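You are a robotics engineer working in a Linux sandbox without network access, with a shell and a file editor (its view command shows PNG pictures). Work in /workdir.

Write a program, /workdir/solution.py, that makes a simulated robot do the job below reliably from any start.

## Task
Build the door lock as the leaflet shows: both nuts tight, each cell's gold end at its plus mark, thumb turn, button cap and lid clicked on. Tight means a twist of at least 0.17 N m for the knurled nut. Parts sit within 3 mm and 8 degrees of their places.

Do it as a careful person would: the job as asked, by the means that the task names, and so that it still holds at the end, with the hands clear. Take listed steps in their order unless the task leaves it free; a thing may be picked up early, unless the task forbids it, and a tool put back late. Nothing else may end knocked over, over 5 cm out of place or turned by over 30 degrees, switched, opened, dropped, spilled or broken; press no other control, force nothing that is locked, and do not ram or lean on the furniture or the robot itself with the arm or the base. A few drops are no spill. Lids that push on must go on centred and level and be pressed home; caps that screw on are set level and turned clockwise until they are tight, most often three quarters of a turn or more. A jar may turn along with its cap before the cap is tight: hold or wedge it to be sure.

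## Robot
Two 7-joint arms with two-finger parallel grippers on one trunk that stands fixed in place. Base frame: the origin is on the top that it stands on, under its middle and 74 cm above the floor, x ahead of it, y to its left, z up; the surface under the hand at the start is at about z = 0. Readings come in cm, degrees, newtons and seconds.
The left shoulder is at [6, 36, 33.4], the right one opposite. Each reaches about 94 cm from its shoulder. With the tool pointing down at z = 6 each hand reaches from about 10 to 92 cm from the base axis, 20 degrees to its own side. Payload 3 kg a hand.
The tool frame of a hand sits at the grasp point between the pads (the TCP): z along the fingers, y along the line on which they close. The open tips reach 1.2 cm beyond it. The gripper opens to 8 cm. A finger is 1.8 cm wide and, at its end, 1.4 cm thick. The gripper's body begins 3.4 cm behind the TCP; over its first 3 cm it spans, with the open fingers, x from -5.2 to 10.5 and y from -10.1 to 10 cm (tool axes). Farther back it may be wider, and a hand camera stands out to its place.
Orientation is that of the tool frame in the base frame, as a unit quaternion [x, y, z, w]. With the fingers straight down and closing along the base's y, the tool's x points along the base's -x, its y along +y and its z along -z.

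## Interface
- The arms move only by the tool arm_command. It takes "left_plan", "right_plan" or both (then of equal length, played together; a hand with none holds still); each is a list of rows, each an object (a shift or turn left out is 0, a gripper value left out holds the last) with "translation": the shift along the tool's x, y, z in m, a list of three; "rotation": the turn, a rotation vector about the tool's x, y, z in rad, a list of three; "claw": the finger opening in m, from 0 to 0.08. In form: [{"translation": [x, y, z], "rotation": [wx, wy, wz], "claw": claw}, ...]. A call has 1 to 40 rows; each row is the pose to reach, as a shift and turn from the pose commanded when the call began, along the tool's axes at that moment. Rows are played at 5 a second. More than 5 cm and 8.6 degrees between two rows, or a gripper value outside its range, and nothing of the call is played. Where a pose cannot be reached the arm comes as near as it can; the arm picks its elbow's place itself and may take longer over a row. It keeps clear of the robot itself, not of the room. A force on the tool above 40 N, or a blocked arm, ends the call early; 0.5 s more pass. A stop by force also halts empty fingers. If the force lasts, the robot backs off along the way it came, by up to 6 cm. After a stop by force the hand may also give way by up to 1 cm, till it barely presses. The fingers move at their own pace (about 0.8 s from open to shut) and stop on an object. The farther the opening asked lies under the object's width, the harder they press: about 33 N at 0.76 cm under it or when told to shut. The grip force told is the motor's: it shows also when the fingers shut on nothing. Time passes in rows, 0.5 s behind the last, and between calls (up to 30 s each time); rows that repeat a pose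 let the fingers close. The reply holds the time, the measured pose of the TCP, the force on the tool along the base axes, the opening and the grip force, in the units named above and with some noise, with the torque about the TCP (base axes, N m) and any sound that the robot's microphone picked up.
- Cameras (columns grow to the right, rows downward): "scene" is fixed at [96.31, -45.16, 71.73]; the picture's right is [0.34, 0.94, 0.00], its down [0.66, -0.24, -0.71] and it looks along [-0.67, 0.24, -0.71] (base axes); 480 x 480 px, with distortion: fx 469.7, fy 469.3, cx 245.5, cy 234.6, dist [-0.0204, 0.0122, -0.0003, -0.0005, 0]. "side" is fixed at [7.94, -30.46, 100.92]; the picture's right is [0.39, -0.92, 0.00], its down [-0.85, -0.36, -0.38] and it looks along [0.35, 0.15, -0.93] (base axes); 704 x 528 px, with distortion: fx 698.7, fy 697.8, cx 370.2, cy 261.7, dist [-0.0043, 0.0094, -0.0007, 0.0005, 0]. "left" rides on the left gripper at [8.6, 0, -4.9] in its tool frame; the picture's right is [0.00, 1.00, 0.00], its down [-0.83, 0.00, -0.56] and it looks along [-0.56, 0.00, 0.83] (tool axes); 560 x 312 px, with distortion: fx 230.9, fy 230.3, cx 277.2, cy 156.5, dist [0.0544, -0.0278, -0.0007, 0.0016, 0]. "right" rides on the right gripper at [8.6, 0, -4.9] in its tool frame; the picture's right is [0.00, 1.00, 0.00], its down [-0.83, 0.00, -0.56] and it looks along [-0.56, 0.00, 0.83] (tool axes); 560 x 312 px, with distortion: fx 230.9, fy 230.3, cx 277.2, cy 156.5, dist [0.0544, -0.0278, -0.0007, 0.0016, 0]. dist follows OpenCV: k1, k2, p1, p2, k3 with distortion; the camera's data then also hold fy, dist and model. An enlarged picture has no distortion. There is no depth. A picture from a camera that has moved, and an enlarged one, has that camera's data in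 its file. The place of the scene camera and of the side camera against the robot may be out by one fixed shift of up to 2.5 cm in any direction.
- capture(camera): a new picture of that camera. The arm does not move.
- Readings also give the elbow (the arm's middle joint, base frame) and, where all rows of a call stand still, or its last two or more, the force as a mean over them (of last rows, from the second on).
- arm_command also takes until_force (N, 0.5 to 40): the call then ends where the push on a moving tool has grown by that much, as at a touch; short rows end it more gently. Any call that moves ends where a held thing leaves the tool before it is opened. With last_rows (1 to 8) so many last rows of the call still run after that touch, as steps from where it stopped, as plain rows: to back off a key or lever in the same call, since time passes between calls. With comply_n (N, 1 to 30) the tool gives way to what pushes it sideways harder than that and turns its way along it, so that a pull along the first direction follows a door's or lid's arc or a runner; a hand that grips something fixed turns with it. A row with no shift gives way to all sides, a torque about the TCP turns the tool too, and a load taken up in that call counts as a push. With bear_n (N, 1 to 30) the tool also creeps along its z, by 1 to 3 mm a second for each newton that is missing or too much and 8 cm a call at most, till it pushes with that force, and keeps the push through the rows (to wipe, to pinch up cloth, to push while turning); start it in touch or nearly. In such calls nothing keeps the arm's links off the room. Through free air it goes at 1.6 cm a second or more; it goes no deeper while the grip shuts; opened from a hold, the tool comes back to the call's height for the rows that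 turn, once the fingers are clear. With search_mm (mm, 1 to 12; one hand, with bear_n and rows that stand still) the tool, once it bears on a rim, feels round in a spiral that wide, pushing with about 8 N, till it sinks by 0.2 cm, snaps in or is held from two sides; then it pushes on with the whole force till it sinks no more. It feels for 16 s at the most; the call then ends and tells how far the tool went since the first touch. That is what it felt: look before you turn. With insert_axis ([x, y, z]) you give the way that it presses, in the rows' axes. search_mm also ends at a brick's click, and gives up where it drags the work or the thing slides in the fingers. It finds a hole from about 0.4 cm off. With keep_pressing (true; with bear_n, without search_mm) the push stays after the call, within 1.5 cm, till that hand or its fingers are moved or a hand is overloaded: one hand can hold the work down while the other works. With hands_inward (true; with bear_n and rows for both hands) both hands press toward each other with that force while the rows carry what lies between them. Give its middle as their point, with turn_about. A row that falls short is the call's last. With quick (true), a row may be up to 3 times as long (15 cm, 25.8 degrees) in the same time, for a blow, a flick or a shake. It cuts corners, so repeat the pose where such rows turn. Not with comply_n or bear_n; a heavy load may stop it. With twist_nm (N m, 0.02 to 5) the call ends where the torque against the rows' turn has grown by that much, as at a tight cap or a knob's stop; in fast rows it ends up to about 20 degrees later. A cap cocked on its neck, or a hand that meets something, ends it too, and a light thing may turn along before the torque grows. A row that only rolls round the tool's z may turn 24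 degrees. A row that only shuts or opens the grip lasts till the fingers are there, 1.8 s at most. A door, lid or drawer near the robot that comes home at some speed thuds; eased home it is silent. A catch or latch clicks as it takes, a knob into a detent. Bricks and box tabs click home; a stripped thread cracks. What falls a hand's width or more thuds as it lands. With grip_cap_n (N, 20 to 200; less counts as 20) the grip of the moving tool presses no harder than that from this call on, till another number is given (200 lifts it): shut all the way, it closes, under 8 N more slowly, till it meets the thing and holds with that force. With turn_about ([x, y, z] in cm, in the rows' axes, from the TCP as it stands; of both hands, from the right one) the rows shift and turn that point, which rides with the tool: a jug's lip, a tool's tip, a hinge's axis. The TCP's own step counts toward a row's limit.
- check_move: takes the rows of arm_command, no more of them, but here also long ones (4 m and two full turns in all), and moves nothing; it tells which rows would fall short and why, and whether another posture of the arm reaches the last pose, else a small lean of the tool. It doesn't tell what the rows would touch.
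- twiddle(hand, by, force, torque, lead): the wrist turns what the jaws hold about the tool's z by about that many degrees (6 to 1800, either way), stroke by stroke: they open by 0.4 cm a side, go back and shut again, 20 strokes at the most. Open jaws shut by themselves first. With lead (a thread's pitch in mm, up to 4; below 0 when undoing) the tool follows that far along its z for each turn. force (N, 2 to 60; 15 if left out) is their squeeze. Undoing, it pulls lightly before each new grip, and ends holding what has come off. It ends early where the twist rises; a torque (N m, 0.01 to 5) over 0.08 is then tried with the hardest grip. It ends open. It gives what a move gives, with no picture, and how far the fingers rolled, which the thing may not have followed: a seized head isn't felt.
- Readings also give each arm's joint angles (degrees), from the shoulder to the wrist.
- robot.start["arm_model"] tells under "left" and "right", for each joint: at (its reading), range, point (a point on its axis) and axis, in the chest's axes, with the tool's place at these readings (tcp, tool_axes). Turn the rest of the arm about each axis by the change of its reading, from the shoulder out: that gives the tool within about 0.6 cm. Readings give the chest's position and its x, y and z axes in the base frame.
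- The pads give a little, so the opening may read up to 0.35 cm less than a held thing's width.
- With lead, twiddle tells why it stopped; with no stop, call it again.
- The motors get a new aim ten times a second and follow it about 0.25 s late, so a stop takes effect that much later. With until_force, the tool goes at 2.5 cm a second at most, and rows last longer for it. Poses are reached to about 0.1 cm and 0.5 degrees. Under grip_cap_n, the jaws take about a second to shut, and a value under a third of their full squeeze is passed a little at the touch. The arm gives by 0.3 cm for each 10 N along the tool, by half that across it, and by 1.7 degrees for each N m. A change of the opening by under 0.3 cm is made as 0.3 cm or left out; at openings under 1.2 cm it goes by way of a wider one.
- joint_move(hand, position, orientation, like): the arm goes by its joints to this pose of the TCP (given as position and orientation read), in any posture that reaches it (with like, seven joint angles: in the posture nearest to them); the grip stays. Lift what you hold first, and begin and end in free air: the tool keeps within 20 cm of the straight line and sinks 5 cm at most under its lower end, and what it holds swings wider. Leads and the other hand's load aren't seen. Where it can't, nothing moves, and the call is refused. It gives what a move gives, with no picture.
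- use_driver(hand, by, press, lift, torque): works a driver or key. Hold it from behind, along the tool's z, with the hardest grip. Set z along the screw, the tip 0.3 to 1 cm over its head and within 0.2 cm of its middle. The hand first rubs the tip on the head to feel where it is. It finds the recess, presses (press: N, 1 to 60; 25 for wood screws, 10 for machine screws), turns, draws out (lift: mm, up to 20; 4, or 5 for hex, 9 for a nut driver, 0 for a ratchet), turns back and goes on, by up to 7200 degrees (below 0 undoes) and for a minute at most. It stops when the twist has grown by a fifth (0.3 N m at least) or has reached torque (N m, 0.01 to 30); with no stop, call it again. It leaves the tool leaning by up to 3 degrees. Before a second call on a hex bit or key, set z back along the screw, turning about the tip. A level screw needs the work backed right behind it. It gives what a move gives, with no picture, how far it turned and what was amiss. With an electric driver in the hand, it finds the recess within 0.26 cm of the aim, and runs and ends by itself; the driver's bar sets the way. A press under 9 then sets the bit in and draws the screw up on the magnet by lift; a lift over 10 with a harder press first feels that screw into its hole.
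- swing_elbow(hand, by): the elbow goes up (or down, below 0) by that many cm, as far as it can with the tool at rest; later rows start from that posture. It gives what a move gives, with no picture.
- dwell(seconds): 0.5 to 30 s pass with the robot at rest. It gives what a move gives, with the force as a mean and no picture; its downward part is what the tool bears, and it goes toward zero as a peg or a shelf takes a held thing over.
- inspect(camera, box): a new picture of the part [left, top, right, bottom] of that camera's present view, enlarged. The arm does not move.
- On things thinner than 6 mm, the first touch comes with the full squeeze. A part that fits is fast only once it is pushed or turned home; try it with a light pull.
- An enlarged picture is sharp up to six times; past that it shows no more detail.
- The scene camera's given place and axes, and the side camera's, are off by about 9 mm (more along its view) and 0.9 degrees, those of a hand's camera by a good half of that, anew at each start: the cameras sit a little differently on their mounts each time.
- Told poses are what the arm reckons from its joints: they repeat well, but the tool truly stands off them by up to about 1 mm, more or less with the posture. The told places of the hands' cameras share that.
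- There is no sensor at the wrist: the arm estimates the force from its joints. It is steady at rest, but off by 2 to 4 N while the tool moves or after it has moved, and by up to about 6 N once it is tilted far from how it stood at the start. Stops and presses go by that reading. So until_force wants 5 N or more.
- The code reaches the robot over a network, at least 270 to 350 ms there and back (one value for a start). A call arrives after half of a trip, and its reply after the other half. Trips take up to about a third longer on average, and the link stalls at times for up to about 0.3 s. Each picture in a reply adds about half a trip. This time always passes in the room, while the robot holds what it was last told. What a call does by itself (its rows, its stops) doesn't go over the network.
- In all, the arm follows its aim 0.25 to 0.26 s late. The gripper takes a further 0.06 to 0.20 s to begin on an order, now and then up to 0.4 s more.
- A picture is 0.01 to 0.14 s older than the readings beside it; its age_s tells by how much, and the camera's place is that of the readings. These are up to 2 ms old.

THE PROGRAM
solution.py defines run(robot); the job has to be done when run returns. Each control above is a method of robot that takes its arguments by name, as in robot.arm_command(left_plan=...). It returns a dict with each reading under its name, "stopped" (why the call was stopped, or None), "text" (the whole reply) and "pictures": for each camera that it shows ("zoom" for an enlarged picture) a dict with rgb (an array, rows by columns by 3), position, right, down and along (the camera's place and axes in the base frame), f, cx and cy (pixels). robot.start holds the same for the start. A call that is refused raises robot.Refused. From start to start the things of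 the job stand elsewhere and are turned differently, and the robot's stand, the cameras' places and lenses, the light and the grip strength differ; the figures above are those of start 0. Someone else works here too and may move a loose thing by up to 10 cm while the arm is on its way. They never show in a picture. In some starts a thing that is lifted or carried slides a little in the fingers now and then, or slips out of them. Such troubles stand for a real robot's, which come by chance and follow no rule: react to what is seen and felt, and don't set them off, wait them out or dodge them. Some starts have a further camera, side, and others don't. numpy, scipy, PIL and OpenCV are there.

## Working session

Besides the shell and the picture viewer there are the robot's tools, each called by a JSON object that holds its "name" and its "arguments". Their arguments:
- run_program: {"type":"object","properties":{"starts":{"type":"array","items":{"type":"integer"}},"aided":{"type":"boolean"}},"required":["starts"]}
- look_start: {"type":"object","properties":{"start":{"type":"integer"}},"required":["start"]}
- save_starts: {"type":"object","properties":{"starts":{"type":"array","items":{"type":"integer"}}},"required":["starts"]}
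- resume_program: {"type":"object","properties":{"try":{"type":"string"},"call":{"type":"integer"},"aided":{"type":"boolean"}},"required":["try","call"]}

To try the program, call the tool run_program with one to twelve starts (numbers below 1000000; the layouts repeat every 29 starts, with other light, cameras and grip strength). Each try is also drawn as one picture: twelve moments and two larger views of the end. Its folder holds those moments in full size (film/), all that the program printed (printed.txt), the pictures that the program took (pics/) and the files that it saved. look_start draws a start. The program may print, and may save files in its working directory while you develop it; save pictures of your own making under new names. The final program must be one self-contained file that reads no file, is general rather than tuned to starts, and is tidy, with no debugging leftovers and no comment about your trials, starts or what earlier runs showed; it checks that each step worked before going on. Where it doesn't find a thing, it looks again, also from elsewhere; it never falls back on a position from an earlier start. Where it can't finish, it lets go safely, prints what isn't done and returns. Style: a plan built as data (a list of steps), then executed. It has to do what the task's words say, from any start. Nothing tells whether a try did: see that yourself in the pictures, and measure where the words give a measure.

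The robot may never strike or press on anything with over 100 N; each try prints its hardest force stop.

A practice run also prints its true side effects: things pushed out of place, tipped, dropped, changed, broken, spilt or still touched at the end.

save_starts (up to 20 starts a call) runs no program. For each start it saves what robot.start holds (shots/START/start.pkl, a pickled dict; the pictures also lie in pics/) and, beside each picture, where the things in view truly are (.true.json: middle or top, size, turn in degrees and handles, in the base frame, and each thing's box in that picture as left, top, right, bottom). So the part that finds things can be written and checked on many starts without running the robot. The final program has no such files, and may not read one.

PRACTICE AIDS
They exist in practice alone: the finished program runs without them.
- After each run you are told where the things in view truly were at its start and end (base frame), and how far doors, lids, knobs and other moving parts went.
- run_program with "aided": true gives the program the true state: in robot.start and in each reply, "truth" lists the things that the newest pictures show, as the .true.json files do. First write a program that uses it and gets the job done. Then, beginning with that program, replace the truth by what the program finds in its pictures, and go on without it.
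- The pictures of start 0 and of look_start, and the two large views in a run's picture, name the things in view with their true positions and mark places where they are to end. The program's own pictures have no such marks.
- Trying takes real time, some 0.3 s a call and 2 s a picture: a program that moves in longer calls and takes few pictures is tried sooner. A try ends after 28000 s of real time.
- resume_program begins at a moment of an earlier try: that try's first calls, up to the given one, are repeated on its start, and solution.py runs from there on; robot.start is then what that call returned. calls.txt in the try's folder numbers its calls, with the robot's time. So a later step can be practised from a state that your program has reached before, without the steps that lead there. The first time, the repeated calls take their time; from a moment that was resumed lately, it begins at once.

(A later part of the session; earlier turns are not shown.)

```bash
cd /workdir && cat src/e_vision.py src/f_bench.py
```

```text
# ---------------------------------------------------------------- finding things by their colours
# A colour is a range of brightness, red and blue (logs, against green), all taken against the table top's colour.

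COLOURS = {
    'black': ((-9, -1.05), (-0.35, 0.3), (-0.3, 0.3)),
    'hole': ((-9, -0.9), (-1, 1), (-1, 1)),
    'grey': ((-0.9, 0.3), (0.0, 0.2), (0.1, 0.3)),
    'steel': ((-0.85, 0.9), (0.07, 0.22), (0.05, 0.26)),
    'white': ((-0.15, 0.9), (0.08, 0.24), (-0.02, 0.18)),
    'paper': ((-0.9, 0.9), (0.08, 0.26), (-0.05, 0.18)),
    'gold': ((-1.7, 0.8), (0.12, 0.48), (-1.6, -0.14)),
    'wood': ((-0.9, 0.5), (0.24, 0.55), (-0.5, -0.12)),
    'orange': ((-1.9, 0.5), (0.5, 1.5), (-2.2, -0.35)),
    'red': ((-1.4, 0.3), (0.5, 1.9), (-0.25, 0.2)),
    'teal': ((-1.4, 0.2), (-1.4, -0.3), (0.05, 0.35)),
    'blue': ((-1.8, 0.2), (-1.3, -0.1), (0.45, 1.2)),
    'board': ((-2.3, -0.35), (-1.7, -0.35), (-0.8, -0.08)),
}


def shade(picture, colour):
    """How well each pixel has this colour, from 0 to 1."""
    if not picture.shades:
        logs = np.log(cv2.GaussianBlur(picture.rgb.astype(np.float32), (0, 0), 0.6) + 4)
        few = logs[::3, ::3].reshape(-1, 3)
        green = few[:, 1] - (few[:, 0] + few[:, 2]) / 2
        top = few[(green > 0.07) & (green < 0.3) & (few[:, 1] > 4.2)]
        logs -= np.median(top, axis=0) if len(top) > 0.03 * len(few) else np.log([150, 172, 152])
        light, red, blue = logs.mean(2), logs[..., 0] - logs[..., 1], logs[..., 2] - logs[..., 1]
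        picture.shades['tones'] = light, red, blue
        dark = np.clip(-light, 0, 1.5)
        picture.shades['table'] = np.min([(0.095 - (red + blue) / 2) / 0.04, (0.15 + 0.08 * dark - np.abs(red - blue)) / 0.05,
                                          ((red + blue) / 2 + 0.16 + 0.15 * dark) / 0.06, (light + 1.5) / 0.4],
                                         axis=0).clip(0, 1)
    if colour not in picture.shades:
        tones, table = picture.shades['tones'], picture.shades['table']
        beyond = [np.maximum(lo - value, value - hi) / soft
                  for value, (lo, hi), soft in zip(tones, COLOURS[colour], (0.3, 0.06, 0.06))]
        own = (1 - np.max(beyond, axis=0)).clip(0, 1)
        if colour not in ('black', 'hole'):
            own = np.maximum(own, 0.25) * (1 - 0.9 * table)
        if colour == 'gold':
            glare = (picture.rgb[..., 0] > 230) & (tones[1] - tones[2] > 0.14)
            own = np.maximum(own, 0.8 * glare)
        picture.shades[colour] = own
    return picture.shades[colour]


@cache
def probes(kind):
    """Points by colour on what shows of a kind from above, and points that ring its outline."""
    cell = kind.radius / 50
    corner = kind.points.min(0)[:2] - 22 * cell
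    size = ((np.ptp(kind.points, axis=0)[1::-1]) / cell).astype(int) + 45
    which = np.zeros(size, np.uint8)
    for k, solid in enumerate(kind.solids):
        rim = cv2.convexHull(((solid.points[:, :2] - corner) / cell * 16).astype(np.int32))
        cv2.fillConvexPoly(which, rim, k + 1, shift=4)

    def spread(mask, count):
        xy = np.c_[columns, rows] * cell + corner
        chosen, gap = [0], norm(xy - xy[0])
        while len(chosen) < min(count, len(xy)):
            chosen.append(gap.argmax())
            gap = np.minimum(gap, norm(xy - xy[chosen[-1]]))
        return xy[chosen], rows[chosen], columns[chosen]

    def height(k, xy):
        solid = kind.solids[k]
        up = solid.planes if solid.facing is None else np.array([np.r_[solid.facing, -solid.facing @ solid.points[0]]])
        up = up[up[:, 2] > 0.05]
        return np.min(-(up[:, :2] @ xy + up[:, 3]) / up[:, 2])

    inner = {}
    for colour in sorted({s.colour for s in kind.solids} - {''}):
        mask = np.isin(which, [k + 1 for k, s in enumerate(kind.solids) if s.colour == colour])
        depth = ndimage.distance_transform_edt(mask) * cell
        if mask.any():
            count = int(np.clip(np.sqrt(mask.sum()) / 2.5, 4, 30))
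            xy, rows, columns = spread(depth >= min(0.15 + kind.radius / 30, 0.6 * depth.max()), count)
            inner[colour] = np.c_[xy, [height(k - 1, p) for k, p in zip(which[rows, columns], xy)]]
    away, nearest = ndimage.distance_transform_edt(which == 0, return_indices=True)
    xy, rows, columns = spread(np.abs(away - min(0.25 / cell + 2, 20)) < 1, 24)
    tops = [max(height(which[r, c] - 1, np.array([c, r]) * cell + corner), 0) for r, c in nearest[:, rows, columns].T]
    return inner, np.c_[xy, np.zeros(len(xy))], np.c_[xy, tops]


def match(picture, kind, places, z=0.0):
    """How well the picture shows this kind standing at each place (x, y, yaw), from 0 to 1."""
    view = inv(picture.at).astype(np.float32)
    c, s = (f(np.radians(places[:, 2:])).astype(np.float32) for f in (np.cos, np.sin))
    x, y = places[:, :1].astype(np.float32), places[:, 1:2].astype(np.float32)

    def seen(colour, p):
        p = p.astype(np.float32)
        world = np.stack([x + c * p[:, 0] - s * p[:, 1], y + s * p[:, 0] + c * p[:, 1], 0 * x + z + p[:, 2]], -1)
        uv = picture.pixels(world @ view[:3, :3].T + view[:3, 3]).astype(np.float32)
        return np.vstack([cv2.remap(shade(picture, colour), part, None, cv2.INTER_LINEAR)
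                          for part in np.array_split(uv, 1 + len(uv) // 30000)])

    inner, low, high = probes(kind)
    shares = [seen(colour, p).mean(1) for colour, p in inner.items()]
    weights = np.sqrt([len(p) for p in inner.values()])
    inside = np.exp(np.average(np.log(np.array(shares) * 0.9 + 0.1), axis=0, weights=weights))
    if z > 1:
        return inside
    return inside * (0.2 + 0.8 * np.maximum(seen('table', low), seen('table', high)).mean(1))


def spot(picture, kind, middle, reach, count=1, yaws=None, z=0.0, usable=None):
    """The best matches (score, pose) of a kind that stands at height z within reach of a point."""
    step = max(0.25, kind.radius / 9)
    line = np.arange(-reach, reach + step / 2, step)
    grid = np.stack(np.meshgrid(line, line), -1).reshape(-1, 2) + np.asarray(middle)[:2]
    inner = probes(kind)[0]
    colour = min(inner, key=lambda name: (name in ('hole', 'white', 'steel', 'grey', 'paper', 'gold'), -len(inner[name])))
    key = inner[colour][norm(inner[colour] - inner[colour].mean(0)).argmin()]
    local = apply(inv(picture.at), np.c_[grid, np.full(len(grid), z + key[2])])
    uv = picture.pixels(local)
    ahead = picture.inside(uv) & (local[:, 2] > 3)
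    seeds = grid[ahead][shade(picture, colour)[tuple(np.rint(uv[ahead, ::-1]).astype(int).T)] > 0.55]
    if usable:
        seeds = seeds[usable(np.c_[seeds, np.full(len(seeds), z + key[2])])]
    seeds = seeds[::1 + len(seeds) // 2500]
    places = np.vstack([np.c_[seeds - pose(yaw=yaw)[:2, :2] @ key[:2], np.full(len(seeds), yaw)]
                        for yaw in (np.arange(0, kind.period, ROUND) if yaws is None else yaws)])
    found = []
    scores = match(picture, kind, places, z) if len(places) else np.zeros(0)
    while len(found) < count + 1 and len(scores) and scores.max() > 0.2:
        best = places[scores.argmax()]
        scores[norm(places[:, :2] - best[:2]) < min(kind.radius, 1.2 + kind.radius / 4)] = 0
        for scale in (1, 0.5, 0.25):
            near = best + scale * np.array(list(itertools.product(
                step * np.arange(-2, 3) / 2, step * np.arange(-2, 3) / 2, [0] if kind.period == ROUND else [-8, -4, 0, 4, 8])))
            value = match(picture, kind, near, z)
            best = np.average(near, axis=0, weights=np.exp((value - value.max()) / 0.01))
        found.append((float(value.max()), pose((*best[:2], z), best[2])))
    return sorted(found, key=lambda item: -item[0])


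# ---------------------------------------------------------------- fitting a shape to the edges in pictures

def outline(picture, solids, T, hiding):
    """Points on the edges that should show, and the edges' normals in the picture."""
    view = inv(picture.at) @ T
    eye = inv(view)[:3, 3]
    points, normals = [np.zeros((0, 3))], [np.zeros((0, 2))]
    for solid in solids:
        local = apply(view, solid.points)
        toward = eye - solid.points[0]
        if not solid.sharp or local[:, 2].min() < 0.5 or solid.facing is not None and toward @ solid.facing < 0.15 * norm(toward):
            continue
        flat = local[:, :2] / local[:, 2:] * picture.focal
        first = cv2.convexHull(flat.astype(np.float32), returnPoints=False)[:, 0]
        second = np.roll(first, -1)
        run = flat[second] - flat[first]
        ends = np.r_[0, np.cumsum(norm(run))]
        at = np.arange(2, ends[-1], max(4, ends[-1] / 250))
        side = np.searchsorted(ends, at) - 1
        share = ((at - ends[side]) / norm(run[side]))[:, None]
        points.append(solid.points[first[side]] * (1 - share) + solid.points[second[side]] * share)
        normals.append(run[side, ::-1] * [1, -1] / norm(run[side])[:, None])
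    points, normals = np.vstack(points), np.vstack(normals)
    local = apply(view, points)
    keep = picture.inside(picture.pixels(local), 4) & (norm(local[:, :2]) < 1.5 * local[:, 2])
    keep[keep] = ~blocked(eye, points[keep], solids)
    keep[keep] = ~blocked(picture.at[:3, 3], apply(T, points[keep]), hiding)
    return points[keep], normals[keep]


def nearest_edges(picture, uv, normals, reach):
    """The offsets along the normals of the best edges within `reach` pixels, and their contrast."""
    pitch = max(0.5, reach.max() / 30)
    lag = max(1, round(1 / pitch))
    steps = np.arange(-int(reach.max() / pitch) - lag - 1, int(reach.max() / pitch) + lag + 2) * pitch
    along = normals[:, ::-1] * [-1, 1]
    profile = sum(sample(picture.light, (uv + k * along)[:, None] + steps[:, None] * normals[:, None]) for k in (-1, 0, 1)) / 3
    rise, contrast = (norm(p[:, 2 * lag:] - p[:, :-2 * lag]) for p in (profile, tone(profile)))
    steps = steps[lag:-lag]
    peaks = contrast[:, 1:-1] * (rise[:, 1:-1] >= rise[:, :-2]) * (rise[:, 1:-1] > rise[:, 2:])
    peaks *= np.abs(steps[1:-1]) <= reach[:, None]
    best = np.argmax(np.sqrt(peaks) * np.exp(-(steps[1:-1] / reach[:, None]) ** 2), axis=1)
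    rows = np.arange(len(uv))
    before, top, after = (rise[rows, best + k] for k in range(3))
    between_steps = (0.5 * (before - after) / np.minimum(before - 2 * top + after, -1e-9)).clip(-0.5, 0.5)
    return steps[best + 1] + pitch * between_steps, peaks[rows, best]


def fit(views, solids, guess, spread, reach=0.3, start=None):
    """The pose that lays a shape on the edges of the views (picture, solids in the way), and the share of edges found.

    `spread` tells how far the pose may be off the guess, along and about the shape's axes.
    """
    T = guess if start is None else start
    trust = 1 / np.square(np.array(spread, float))
    found = 0.0
    for span in np.geomspace(reach, 0.06, 3 + int(np.log2(reach / 0.06) * 1.5)):
        slopes, misses, weights, scales, hits = [], [], [], [], []
        for picture, hiding in views:
            points, normals = outline(picture, solids, T, hiding)
            if len(points) < 8:
                continue
            view = inv(picture.at) @ T
            local = apply(view, points)
            uv, size = picture.pixels(local), local[:, 2] / picture.focal[0]
            offset, contrast = nearest_edges(picture, uv, normals, np.maximum(span / size, 1.6))
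            moves = [picture.pixels(apply(view @ twist(v), points)) - uv for v in 1e-3 * np.eye(6)]
            slopes.append(np.array([(m * normals).sum(1) * size / 1e-3 for m in moves]).T)
            misses.append(offset * size)
            scales.append(np.maximum(span / 3.5, 0.6 * size))
            hits.append(contrast > 0.6)
            weights.append(hits[-1] * np.minimum(contrast / 2, 1) * min(1, 150 / len(points)) / (0.03 ** 2 + size ** 2 / 2))
        if not slopes:
            return T, 0.0
        J, miss, weight, scale, hit = (np.concatenate(a) for a in (slopes, misses, weights, scales, hits))
        step, off = np.zeros(6), untwist(inv(guess) @ T)
        for ease in (3, 2, 1.5, 1, 1, 1):
            w = weight / (1 + ((miss - J @ step) / (ease * scale)) ** 2) ** 2
            step = np.linalg.solve(J.T @ (J * w[:, None]) + np.diag(trust), J.T @ (w * miss) - trust * off)
        T = T @ twist(step)
        found = float(np.mean(hit & (np.abs(miss - J @ step) < scale + 0.02)))
    return T, found


def likeness(picture, kind, at):
    """How well the colours show this kind at about this pose."""
    near = np.array([*at[:2, 3], yaw_of(at)]) + 0.15 * np.array(list(itertools.product((-1, 0, 1), (-1, 0, 1), [0])))
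    return match(picture, kind, near, at[2, 3]).max()


def identify(view, kind, guess):
    """The pose of a level thing that stands at about the guess, or None if the view shows none there."""
    picture, tries = view[0], []
    for start in [guess] + [at for _, at in spot(picture, kind, guess[:3, 3], 1.5, z=guess[2, 3])]:
        for doubt in kind.doubts:
            at, edges = fit([view], kind.solids, start @ doubt, (0.8, 0.8, 0.03, 0.05, 0.05, 8), 0.5)
            tries.append((edges * (likeness(picture, kind, at) + 0.2), edges, at))
        score, edges, at = max(tries, key=lambda item: item[0])
        if score > 0.75:
            break
    LAST[:] = edges, score, at
    if edges > 0.8 or score > (0.6 if kind in (BUZZER, TURN) else 0.38) and edges > (0.55 if kind.radius < 3 else 0.4):
        return at @ pose(yaw=kind.period * round(wrap(yaw_of(guess) - yaw_of(at)) / kind.period))
    return None


LAST = []


# ---------------------------------------------------------------- how a hand's camera sits on its mount

def mount_by_fingers(picture, opening, mount=None):
    """The camera's offset from its told pose that lays the fingers on their edges in the picture."""
    tool, marks = picture.tool, finger_marks(opening)
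    if mount is None:
        offsets = np.stack(np.mgrid[-1.6:1.6:33j, -1.6:1.6:33j, -2.6:2.6:27j], -1).reshape(-1, 1, 3)
        picture.at, tones = tool @ MOUNT, tone(picture.light)
        points, normals = (a[::3] for a in outline(picture, marks, tool, []))
        uv = picture.pixels(apply(inv(MOUNT), points) - offsets)
        rise = norm(sample(tones, uv + 1.5 * normals) - sample(tones, uv - 1.5 * normals))
        pads, backs = (picture.pixels(apply(inv(MOUNT), np.vstack([(m.points + m.points.mean(0)) / 2 for m in marks[k::2]]))
                                      - offsets) for k in (0, 1))
        contrast = sample(tones[..., 1], backs).min(1) - sample(tones[..., 1], pads).max(1)
        mount = shift(*offsets[(np.minimum(rise, 4).mean(1) + np.minimum(contrast, 2) / 2).argmax(), 0])
    picture.at = tool @ MOUNT @ mount
    seen, found = fit([(picture, [])], marks, tool, (1, 1, 1, 0.01, 0.01, 2), 0.15)
    return inv(MOUNT) @ inv(seen) @ picture.at, found


def mount_by_base(picture, base):
    """The camera's offset with its tilt and height set right, given the pose in which it sees the base."""
    fingers = shift(*apply(picture.tool, [0.9, 0, 0.3]))
    level = pose(yaw=yaw_of(base)) @ inv(base)
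    level[:3, 3] = 0
    right = fingers @ level @ inv(fingers)
    sight = (fingers - picture.at)[:3, 3]
    return inv(picture.tool @ MOUNT) @ shift(*-sight / sight[2] * (right @ base)[2, 3]) @ right @ picture.at


# ---------------------------------------------------------------- what lies where

@dataclass(eq=False)
class Thing:
    kind: Kind
    at: np.ndarray
    fitted: bool = False

    @property
    def solids(self):
        return placed(self.kind.solids, self.at)

    @property
    def points(self):
        return apply(self.at, self.kind.points)

    @property
    def xy(self):
        return self.at[:2, 3]

    def surround(self, margin):
        """Points that enclose all that the thing may take up, and a margin."""
        points = np.vstack([apply(self.at @ doubt, self.kind.points) for doubt in self.kind.doubts])
        return (points[:, None] + circle(0, 0, 0, margin, 4)).reshape(-1, 3)


class Bench:
    """The things on the table, as last seen, and the places from which things have gone."""

    def __init__(self):
        self.things, self.gaps = [], []

    def forget(self, thing):
        self.things.remove(thing)
        self.gaps.append(thing.xy)

    def first(self, kind):
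        return next((t for t in self.things if t.kind is kind), None)

    def loose(self, kind):
        return [t for t in self.things if t.kind is kind and not t.fitted]

    def lacks(self, kind):
        return PARTS.get(kind, 1) - sum(t.kind is kind for t in self.things)

    def has_room(self, thing):
        """Whether a thing could lie there without being inside another; a cell may lie on the rack."""
        top = apply(thing.at, np.vstack(list(probes(thing.kind)[0].values()))) * [1, 1, 0]
        others = [t for t in self.near(thing.xy, thing.kind.radius, [thing]) if {t.kind, thing.kind} != {CELL, RACK}]
        return not others or blocked(np.array([*thing.xy, 999]), top, [s for t in others for s in t.solids]).mean() < 0.2

    def ground(self, thing):
        """The height at which a loose thing lies: on the table, on the base, or a cell on the rack."""
        if thing.at[2, 3] > 1:
            return thing.at[2, 3]
        rack = self.first(RACK)
        on_rack = rack and thing.kind is CELL and np.all(np.abs(apply(inv(rack.at), thing.at[:3, 3])[:2]) < (7.4, 1.2))
        return 0.5 if on_rack else 0.0

    def near(self, xy, reach, without=()):
        return [t for t in self.things if t not in without and norm(t.xy - xy[:2]) < reach + t.kind.radius]

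    def solids(self, xy, reach, without=()):
        return [s for t in self.near(xy, reach, without) for s in t.solids]

    def skin(self, xy, reach, without=()):
        return np.vstack([np.zeros((0, 3))] + [apply(t.at, t.kind.skin) for t in self.near(xy, reach, without)
                                               if t.kind is not LEAFLET])
```

```bash
cd /workdir && cat src/g_carry.py src/h_look.py src/i_steps.py
```

```text
# ---------------------------------------------------------------- choosing hand, grip and posture

@dataclass
class Reach:
    """How a hand comes down to a part that stands, or is to stand, at `part`, and how far it can roll there."""
    cost: float
    part: np.ndarray
    above: np.ndarray = None
    opening: float = 0.0
    roll: float = 0.0


@dataclass
class Carry:
    """One way to take a thing up and set it down. `hold` is the tool's pose in the thing's frame."""
    cost: float
    hand: str
    thing: Thing
    hold: np.ndarray
    width: float
    take: Reach
    put: Reach = None


def raised(T, height=CARRY_HEIGHT):
    """The tool drawn back to this height, along its own axis unless that is too flat."""
    back = -T[:3, 2]
    way = np.r_[back[:2] / max(back[2], norm(back[:2])), 1]
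    return shift(*way * (height - T[2, 3])) @ T


def lowest(tool, boxes):
    return tool[2, 3] + np.minimum(boxes[:, 0] * tool[2, :3], boxes[:, 1] * tool[2, :3]).sum(1).min()


def hand_gap(tool, boxes, points):
    """The least gap between the hand's boxes and the points or the table."""
    local = apply(inv(tool), points)
    local = local[(np.abs(local) < 13).all(1)]
    out = np.maximum(boxes[:, None, 0] - local, local - boxes[:, None, 1])
    return min((norm(out.clip(0)) + out.max(-1).clip(None, 0)).min(initial=9), 3 * lowest(tool, boxes))


def holding(at, grip, yaw, lean=0.0, aside=0.0):
    """The tool's pose in the frame of a part that lies at `at`, or None if the table is in the way of the fingers."""
    frame = most_upright(at @ pose(grip.centre, yaw))
    tool = frame @ POINTING_DOWN @ turn(y=lean) @ shift(aside, 0, grip.depth - TIP)
    back = max(0, 0.22 - lowest(tool, hand_boxes(grip.width + 1.8)[3:])) / max(-tool[2, 2], 0.1)
    return inv(at) @ tool @ shift(z=-back) if back < grip.depth - 0.2 and abs(frame[2, 1]) < 0.5 else None


def is_upright(at):
    return tilt_of(at) < 3


class Planner:
    def __init__(self, room, bench):
        self.room, self.bench = room, bench
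        self.failed = []

    def shun(self, carry):
        """Makes later plans differ from one that did not work."""
        self.failed += [(carry.hand, reach.part @ carry.hold) for reach in (carry.take, carry.put)]

    def descent(self, hand, tool):
        """The cost of the best way straight down to a tool pose, and the postures at its start and end."""
        best = np.inf, None, None
        if len(self.room.choices(hand, tool)[0]):
            choices, costs = self.room.choices(hand, raised(tool))
            for q, cost in zip(choices[:18:3], costs[:18:3]):
                if cost < best[0] - 1:
                    way = follow(hand, q, tool, 3)
                    best = min(best, (self.room.strain(hand, way).max(), q, way[-1]), key=lambda option: option[0])
        return best

    def free_roll(self, hand, q, tool, boxes, points):
        """How far the hand can roll on from a posture, in steps of ROUND."""
        angles = np.arange(0, 151, ROUND)
        strains = self.room.strain(hand, q + np.outer(angles, np.eye(7)[6]))
        free = [strain < np.inf and hand_gap(tool @ turn(z=a), boxes, points) > 0.1 for a, strain in zip(angles, strains)]
        return ROUND * ((free + [False]).index(False) - 1)

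    def reach(self, hand, thing, at, hold, width, spares, sink=0.0):
        """The best Reach to a thing at a pose, among the turns in which the thing looks the same.

        A thing that is to `sink` on a thread needs room for the hand to roll, down to that depth.
        """
        points = self.bench.skin(at[:3, 3], 12, [thing])
        best = Reach(np.inf, at)
        for yaw in np.arange(0, 360, thing.kind.period if is_upright(at) else 360):
            part = at @ pose(yaw=yaw)
            gaps = [hand_gap(part @ hold, hand_boxes(width + spare, width), points) for spare in spares]
            spare, gap = next(((s, g) for s, g in zip(spares, gaps) if g > 0.4), (spares[-1], gaps[-1]))
            crowding = 0.6 / gap + (spare < spares[0]) if gap > 0.03 else np.inf
            crowding += 4 * sum(h == hand and norm(untwist(inv(T) @ part @ hold) * [8, 8, 8, 1, 1, 1]) < 25 for h, T in self.failed)
            if crowding + 2 < best.cost:
                (cost, above, down), roll = self.descent(hand, part @ hold), 0
                if sink and cost + crowding < best.cost:
                    roll = self.free_roll(hand, down, shift(z=-sink) @ part @ hold, hand_boxes(width + spare), points)
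                    cost += 500 / roll - 3 if roll > 40 else np.inf
                if cost + crowding < best.cost:
                    best = Reach(cost + crowding, part, above, width + spare, roll)
        return best

    def takes(self, thing, at, grips, slants, hands=HANDS):
        """Every way to take a thing up from a pose, as Carry with no place to go."""
        found, period = [], thing.kind.period
        for grip, (lean, aside) in itertools.product(grips, slants):
            yaws = ([yaw for yaw in grip.yaws if yaw < period] if is_upright(at) else
                    sorted({(yaw + more) % 360 for yaw in grip.yaws for more in range(0, 360, max(period, 45))}))
            for hand, yaw in itertools.product(hands, yaws):
                hold = holding(at, grip, yaw, lean, aside)
                take = hold is not None and self.reach(hand, thing, at, hold, grip.width, (1.8, 1.2, 0.7))
                if take and take.cost < np.inf:
                    extra = abs(lean) / 8 + 2 * abs(aside) + 2 * (grip is not thing.kind.grips[0])
                    found.append(Carry(take.cost + extra, hand, thing, hold, grip.width, take))
        return sorted(found, key=lambda carry: carry.cost)

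    def deliver(self, takes, goal, sink=0.0):
        """The best of these ways to take a thing that also sets it down at the goal."""
        best = None
        for take in takes:
            if best is None or take.cost + 2 < best.cost:
                put = self.reach(take.hand, take.thing, goal, take.hold, take.width, (0.9, 0.5), sink)
                if take.cost + put.cost < (np.inf if best is None else best.cost):
                    best = replace(take, cost=take.cost + put.cost, put=put)
        return best

    def fitting(self, step, thing, seat):
        """The hands, grips and slants with which a thing can be brought to its seat; the hand leans only where it must."""
        for leans in [(0,)] if step.finish else [(0,), (15, -15)]:
            ways = [(hand, grip, (lean, 0)) for hand in HANDS for grip in thing.kind.grips for lean in leans if grip.fits
                    and any(self.reach(hand, thing, seat, holding(seat, grip, yaw, lean), grip.width, (0.5,), step.sink).cost < np.inf
                            for yaw in grip.yaws if yaw < thing.kind.period)]
            if ways:
                return ways
        return []

    def direct(self, step, thing, at, seat, ways):
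        """A Carry from a pose straight to the seat."""
        takes = [take for hand, grip, slant in ways for take in self.takes(thing, at, [grip], [slant], [hand])]
        return self.deliver(sorted(takes, key=lambda carry: carry.cost), seat, step.sink)

    def free_spots(self, thing):
        """Clear places on the table near the base, the best for both hands first."""
        base = self.bench.first(BASE).at
        spots = apply(base, list(itertools.product(range(-42, 43, 3), range(-15, 19, 3), [0])))
        others = self.bench.skin(base[:3, 3], 70, [thing])
        clear = cdist(spots[:, :2], others[::3, :2]).min(1) - thing.kind.radius
        awkward = sum(np.abs(norm((spots - s)[:, :2]) - 50) for s in SHOULDER.values()) / 6 - np.minimum(clear, 6)
        chosen = []
        for k in np.argsort(awkward):
            if clear[k] > 2 and all(norm(spots[k] - spot) > 7 for spot in chosen):
                chosen.append(spots[k])
        return chosen

    def relay(self, step, thing, seat, ways):
        """A Carry to a free place from which the thing can be taken to its seat."""
        for lean, aside in ((0, 0), (15, 0), (0, 0.45), (15, 0.45), (25, 0.45), (35, 0.45), (45, 0.45)):
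            slants = sorted(set(itertools.product((lean, -lean), (aside, -aside))))
            takes, best = self.takes(thing, thing.at, thing.kind.grips, slants)[:6], None
            for count, spot in enumerate(self.free_spots(thing)[:12] if takes else []):
                for yaw in np.arange(0, thing.kind.period, 45):
                    there = pose(spot, yaw + yaw_of(seat))
                    first = self.deliver(takes, there)
                    if first and (best is None or first.cost + 6 < best.cost):
                        second = self.direct(step, thing, there, seat, ways)
                        if second and (best is None or first.cost + second.take.cost < best.cost):
                            best = replace(first, cost=first.cost + second.take.cost)
                if best and best.cost < 16 + 3 * count:
                    break
            if best:
                return best
        return None

    def aside(self, carry):
        """The same Carry, to a free place on the table."""
        spots = self.free_spots(carry.thing)
        ways = (self.deliver([replace(carry, cost=0)], pose(spot, yaw))
                for spot in spots for yaw in np.arange(0, carry.thing.kind.period, 90))
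        return next(filter(None, ways), None)


# ---------------------------------------------------------------- looking round

LOOSE = sorted((RACK, *PARTS), key=lambda kind: -kind.radius)


class Station:
    """The robot at its table: moves the hands about and keeps track of what lies where."""

    def __init__(self, robot):
        self.room, self.bench = Room(), Bench()
        self.link = Link(robot, self.room)
        self.arms = {hand: Arm(hand, self.link, self.room) for hand in HANDS}

    @property
    def base(self):
        return self.bench.first(BASE)

    # -- moving

    def rise(self, arm):
        if arm.at[2, 3] < CARRY_HEIGHT - 1:
            arm.line(raised(arm.aim))

    def waits(self, hand):
        return np.abs(JOINT_WEIGHT * (self.room.posture[hand] - self.room.parked[hand])).max() < 15

    def park(self, arm):
        if not self.waits(arm.name):
            self.rise(arm)
            arm.travel(self.room.parked[arm.name])

    def go(self, arm, posture):
        self.rise(arm)
        self.park(self.arms[OTHER[arm.name]])
        arm.travel(posture)

    def go_look(self, point, distances, hands=HANDS, yaws=range(0, 360, 45)):
        """Brings a hand's camera over a point, and gives that arm."""
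        options = []
        for hand, distance, lean, yaw in itertools.product(hands, distances, (30, 15, 0), yaws):
            tool = tool_at((0, 0, 0), yaw + yaw_of(self.base.at), lean)
            tool = shift(*(point - apply(tool @ MOUNT, [0, 0, distance]))) @ tool
            q, cost = self.room.choices(hand, tool)
            if len(q):
                options.append((cost[0] + (yaw % 180 > 0) + (30 - lean) / 8 + 3 * self.waits(hand), hand, q[0]))
        if not options:
            raise Trouble('no hand can look there')
        _, hand, q = min(options, key=lambda option: option[0])
        self.go(self.arms[hand], q)
        return self.arms[hand]

    # -- seeing

    def view(self, arm, picture, thing):
        """A picture with the solids that may hide parts of a thing in it."""
        return picture, [*self.bench.solids(thing.xy, thing.kind.radius + 10, [thing]),
                         *placed(finger_solids(arm.width), picture.tool)]

    def in_sight(self, arm, picture, points, without=()):
        """Which points show well in a hand's picture."""
        eye = picture.at[:3, 3]
        local = apply(inv(picture.at), points)
        clear = picture.inside(picture.pixels(local), 3) & (norm(local[:, :2]) < 1.4 * local[:, 2])
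        clear &= norm((points - eye)[:, :2]) < 1.3 * (eye - points)[:, 2]
        solids = [*self.bench.solids(eye, 99, without), *self.room.tall, *placed(finger_solids(arm.width), picture.tool)]
        clear[clear] = ~blocked(eye, points[clear], solids) & ~self.room.hides(eye, points[clear], arm.name)
        return clear

    def shows(self, arm, picture, thing):
        """The share of a thing's top that would show in the picture; none if the picture's border cuts it."""
        if not picture.inside(picture.project(thing.surround(0))).all():
            return 0.0
        top = apply(thing.at, np.vstack(list(probes(thing.kind)[0].values())) + [0, 0, 0.05])
        return self.in_sight(arm, picture, top, [thing]).mean()

    def examine(self, arm, thing):
        """Takes a close look at where a thing is thought to be and sets its pose right; tells whether it is there."""
        picture = arm.close_up(thing.surround(1))
        at = identify(self.view(arm, picture, thing), thing.kind, pose((*thing.xy, self.bench.ground(thing)), yaw_of(thing.at)))
        trace('examine', thing.kind.name, LAST[2][:3, 3], yaw_of(LAST[2]), *LAST[:2], at is not None, truly(self.link, thing.kind, LAST[2]))
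        if at is not None:
            thing.at = at
        return at is not None

    def notice(self, arm):
        """Forgets the things that have left their places in the hand's view, and adds those that are lacking."""
        picture = arm.picture()
        for thing in [t for t in self.bench.things if t.kind in PARTS and not t.fitted]:
            unlike = likeness(picture, thing.kind, thing.at) < 0.4 or abs(thing.at[2, 3] - self.bench.ground(thing)) > 0.3
            if unlike and self.shows(arm, picture, thing) > 0.9 and not self.examine(arm, thing):
                self.bench.forget(thing)
        eye = picture.at[:3, 3]
        for kind in filter(self.bench.lacks, LOOSE):
            for score, at in spot(picture, kind, eye, 1.3 * eye[2], self.bench.lacks(kind) + 2,
                                  usable=lambda points: self.in_sight(arm, picture, points)):
                thing = Thing(kind, at)
                if (score > 0.36 and self.bench.lacks(kind) and self.bench.has_room(thing)
                        and self.shows(arm, picture, thing) > 0.75 and (trace('  hit', kind.name, score) or True)
                        and self.examine(arm, thing) and self.bench.has_room(thing)):
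                    self.bench.things.append(thing)
        return picture

    def search(self, kinds, around):
        """Looks over the table, near a point first and then again from other heights, till none of these kinds is lacking."""
        grid = apply(self.base.at, list(itertools.product(range(-51, 52, 3), range(-27, 34, 3), [0.7])))
        grid = grid[~blocked(np.array([*self.base.xy, 999]), grid, self.base.solids + self.room.tall)]
        for distances in ((30, 35), (23, 40)):
            unseen = grid
            while len(unseen) > len(grid) / 60 and any(map(self.bench.lacks, kinds)):
                worth = (cdist(unseen, unseen) < 18) @ np.exp(-norm(unseen[:, :2] - around[:2]) / 20)
                target = unseen[worth.argmax()]
                unseen = unseen[norm(unseen - target) > 6]
                with suppress(Trouble):
                    arm = self.go_look(target, distances)
                    trace('station', arm.name, apply(inv(self.base.at), target), self.link.readings['t'])
                    unseen = unseen[~self.in_sight(arm, self.notice(arm), unseen)]

    # -- getting to know the place

    def survey(self):
        """Finds the base, the leaflet and the parts, and tells at which end of each slot the plus mark is."""
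        leaflet = self.find_base()
        for arm in sorted(self.arms.values(), key=lambda arm: self.waits(arm.name)):
            plus_ends = next(filter(None, (self.calibrate(arm, way) for way in (0, 15, 30))), None)
            if not plus_ends:
                raise Trouble(f'the {arm.name} camera does not show the base clearly')
            self.notice(arm)
        self.room.tall = [LEAFLET_STAND.moved(self.base.at @ leaflet)]
        self.search(LOOSE, self.base.xy)
        return plus_ends

    def find_base(self):
        """Finds the base in any picture and makes sure of it from above; tells the leaflet's pose in its frame."""
        pictures, guesses = [Picture(data) for data in self.link.robot.start['pictures'].values()], []
        for attempt in range(6):
            guesses += [hit for picture in pictures for hit in spot(picture, BASE, (35, 0), 55)[:1]]
            guesses.sort(key=lambda hit: hit[0])
            trace('base', [round(g[0], 2) for g in guesses])
            pictures = []
            with suppress(Trouble):
                if not guesses or guesses[-1][0] < 0.65 - 0.05 * attempt:
                    pictures = self.draw_back(15 * attempt)
                    continue
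                guess = guesses.pop()[1]
                self.bench.things = [Thing(BASE, guess, True)]
                self.room.furnish(guess, BEHIND_BASE.moved(guess))
                pictures = [self.go_look(apply(guess, [0, 13, 0]), (38, 44), yaws=range(10 * attempt, 360, 45)).picture()]
                base = self.locate(pictures[0], BASE, guess, 6)
                leaflet = self.locate(pictures[0], LEAFLET, base @ shift(y=26), 12)
                trace('leaflet', untwist(inv(base) @ leaflet))
                self.base.at = base
                self.room.furnish(base, LEAFLET_STAND.moved(leaflet))
                return inv(base) @ leaflet
        raise Trouble('the base and the leaflet are not to be found')

    def draw_back(self, swing):
        """Takes the hands up and outward, and gives new pictures from all cameras."""
        for arm in self.arms.values():
            arm.travel(folded(arm.q[0] + swing * np.sign(SHOULDER[arm.name][1]), *FOLDS[3]))
        return [Picture(self.link.call('capture', camera=name)['pictures'][name]) for name in self.link.robot.start['pictures']]

    def locate(self, picture, kind, guess, reach):
        """The pose of a large thing that stands within reach of a guess and is turned about the same."""
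        hiding = placed(finger_solids(8), picture.tool)
        fits = [(*fit([(picture, hiding)], kind.solids, at, (3, 2, 0.3, 1, 1, 4), kind.radius / 12), score)
                for score, at in spot(picture, kind, guess[:3, 3], reach, 2, yaw_of(guess) + np.arange(-10, 11, 5))]
        trace('locate', kind.name, [(untwist(inv(guess) @ f[0])[[0, 1, 5]].round(1).tolist(), round(f[1], 2), round(f[2], 2)) for f in fits])
        at, edges, colours = max(fits, key=lambda item: item[1] * item[2], default=(None, 0, 0))
        if edges < 0.45 or colours < 0.3:
            raise Trouble(f'the {kind.name} is not in view')
        return pose((*at[:2, 3], 0), yaw_of(at))

    def calibrate(self, arm, way):
        """Finds how the camera sits on the hand, from the fingers and the level base, and reads the plus marks."""
        with suppress(Trouble):
            self.go_look(self.base.at[:3, 3], (23, 27), [arm.name], range(way, 360, 45))
            arm.grip(7)
            whole = arm.picture()
            arm.mount, _ = mount_by_fingers(whole, arm.width)
            whole.at = whole.tool @ MOUNT @ arm.mount
            base = self.locate(whole, BASE, self.base.at, 5)
            holder, works = (arm.close_up(apply(base, [(x * side, y, 2) for x in (0, 11) for y in (-6, 6)])) for side in (-1, 1))
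            marks = arm.close_up(apply(arm.at, np.vstack([m.points for m in finger_marks(arm.width)])))
            views = [(picture, placed(finger_solids(arm.width), picture.tool)) for picture in (whole, holder, works)]
            for _ in range(3):
                arm.mount, fingers = mount_by_fingers(marks, arm.width, arm.mount)
                for picture, _ in views:
                    picture.at = picture.tool @ MOUNT @ arm.mount
                seen, edges = fit(views, BASE.solids, base, (1, 1, 1, 2, 2, 3))
                arm.mount = mount_by_base(whole, seen)
                base = whole.tool @ MOUNT @ arm.mount @ inv(whole.at) @ seen
            gold = [[sample(shade(holder, 'gold'), holder.project(apply(seen, plus_mark(slot, end)))[None]).mean()
                     for end in (1, -1)] for slot in SLOTS]
            lead = np.array(gold) @ [1, -1]
            trace('calibrated', arm.name, untwist(arm.mount), base[:3, 3], yaw_of(base), seen[2, 3], fingers, edges, lead)
            if fingers > 0.35 and edges > 0.6 and np.abs(lead).min() > 0.25:
                self.base.at = pose((*base[:2, 3], 0), yaw_of(base))
                return np.sign(lead).tolist()
        return None


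# ---------------------------------------------------------------- the leaflet's steps

@dataclass
class Step:
    """A part and its seat in the base's frame.

    The part meets its guides `entry` above the seat and is let go `stop` above it. `finish` is what makes it fast.
    """
    kind: Kind
    seat: np.ndarray
    entry: float
    finish: str = ''
    stop: float = 0.0

    @property
    def sink(self):
        """How far the part goes down on a thread."""
        return self.stop if self.finish == 'screw' else 0.0


COVER_SEAT = shift(4.3, 0, DECK)
COVER_TOP = DECK + 3.4


def leaflet_steps(plus_ends):
    """The plan, for a holder with its plus marks at these ends (1 or -1 along y)."""
    return [*(Step(CELL, pose((x, 0, DECK), 90 - 90 * end), 1.0, 'press', 0.5) for x, end in zip(SLOTS, plus_ends)),
            Step(BUZZER, shift(*RING, DECK), 0.4),
            Step(BOLT, shift(BOLT_PIN[0] + 2.14, BOLT_PIN[1], DECK), 1.05),
            Step(BOARD, shift(1.3, -3.22, 2.2), 0.75),
            Step(MOTOR, shift(*CRADLE, DECK), 0.4),
            Step(LARGE_GEAR, shift(*SPINDLE, 2.2), 4.55),
            Step(SMALL_GEAR, shift(*POST, 2.2), 1.75),
            Step(COVER, COVER_SEAT, 5.1),
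            *(Step(NUT, shift(*stud, COVER_TOP), 0.9, 'screw', 0.6) for stud in STUDS),
            Step(CAP, COVER_SEAT @ shift(*STEM, 3.4), 0.65, 'click'),
            Step(TURN, shift(*SPINDLE, DECK + 4.6), 0.5, 'click'),
            Step(LID, shift(-6.3, 0, DECK), 3.4, 'click')]
```

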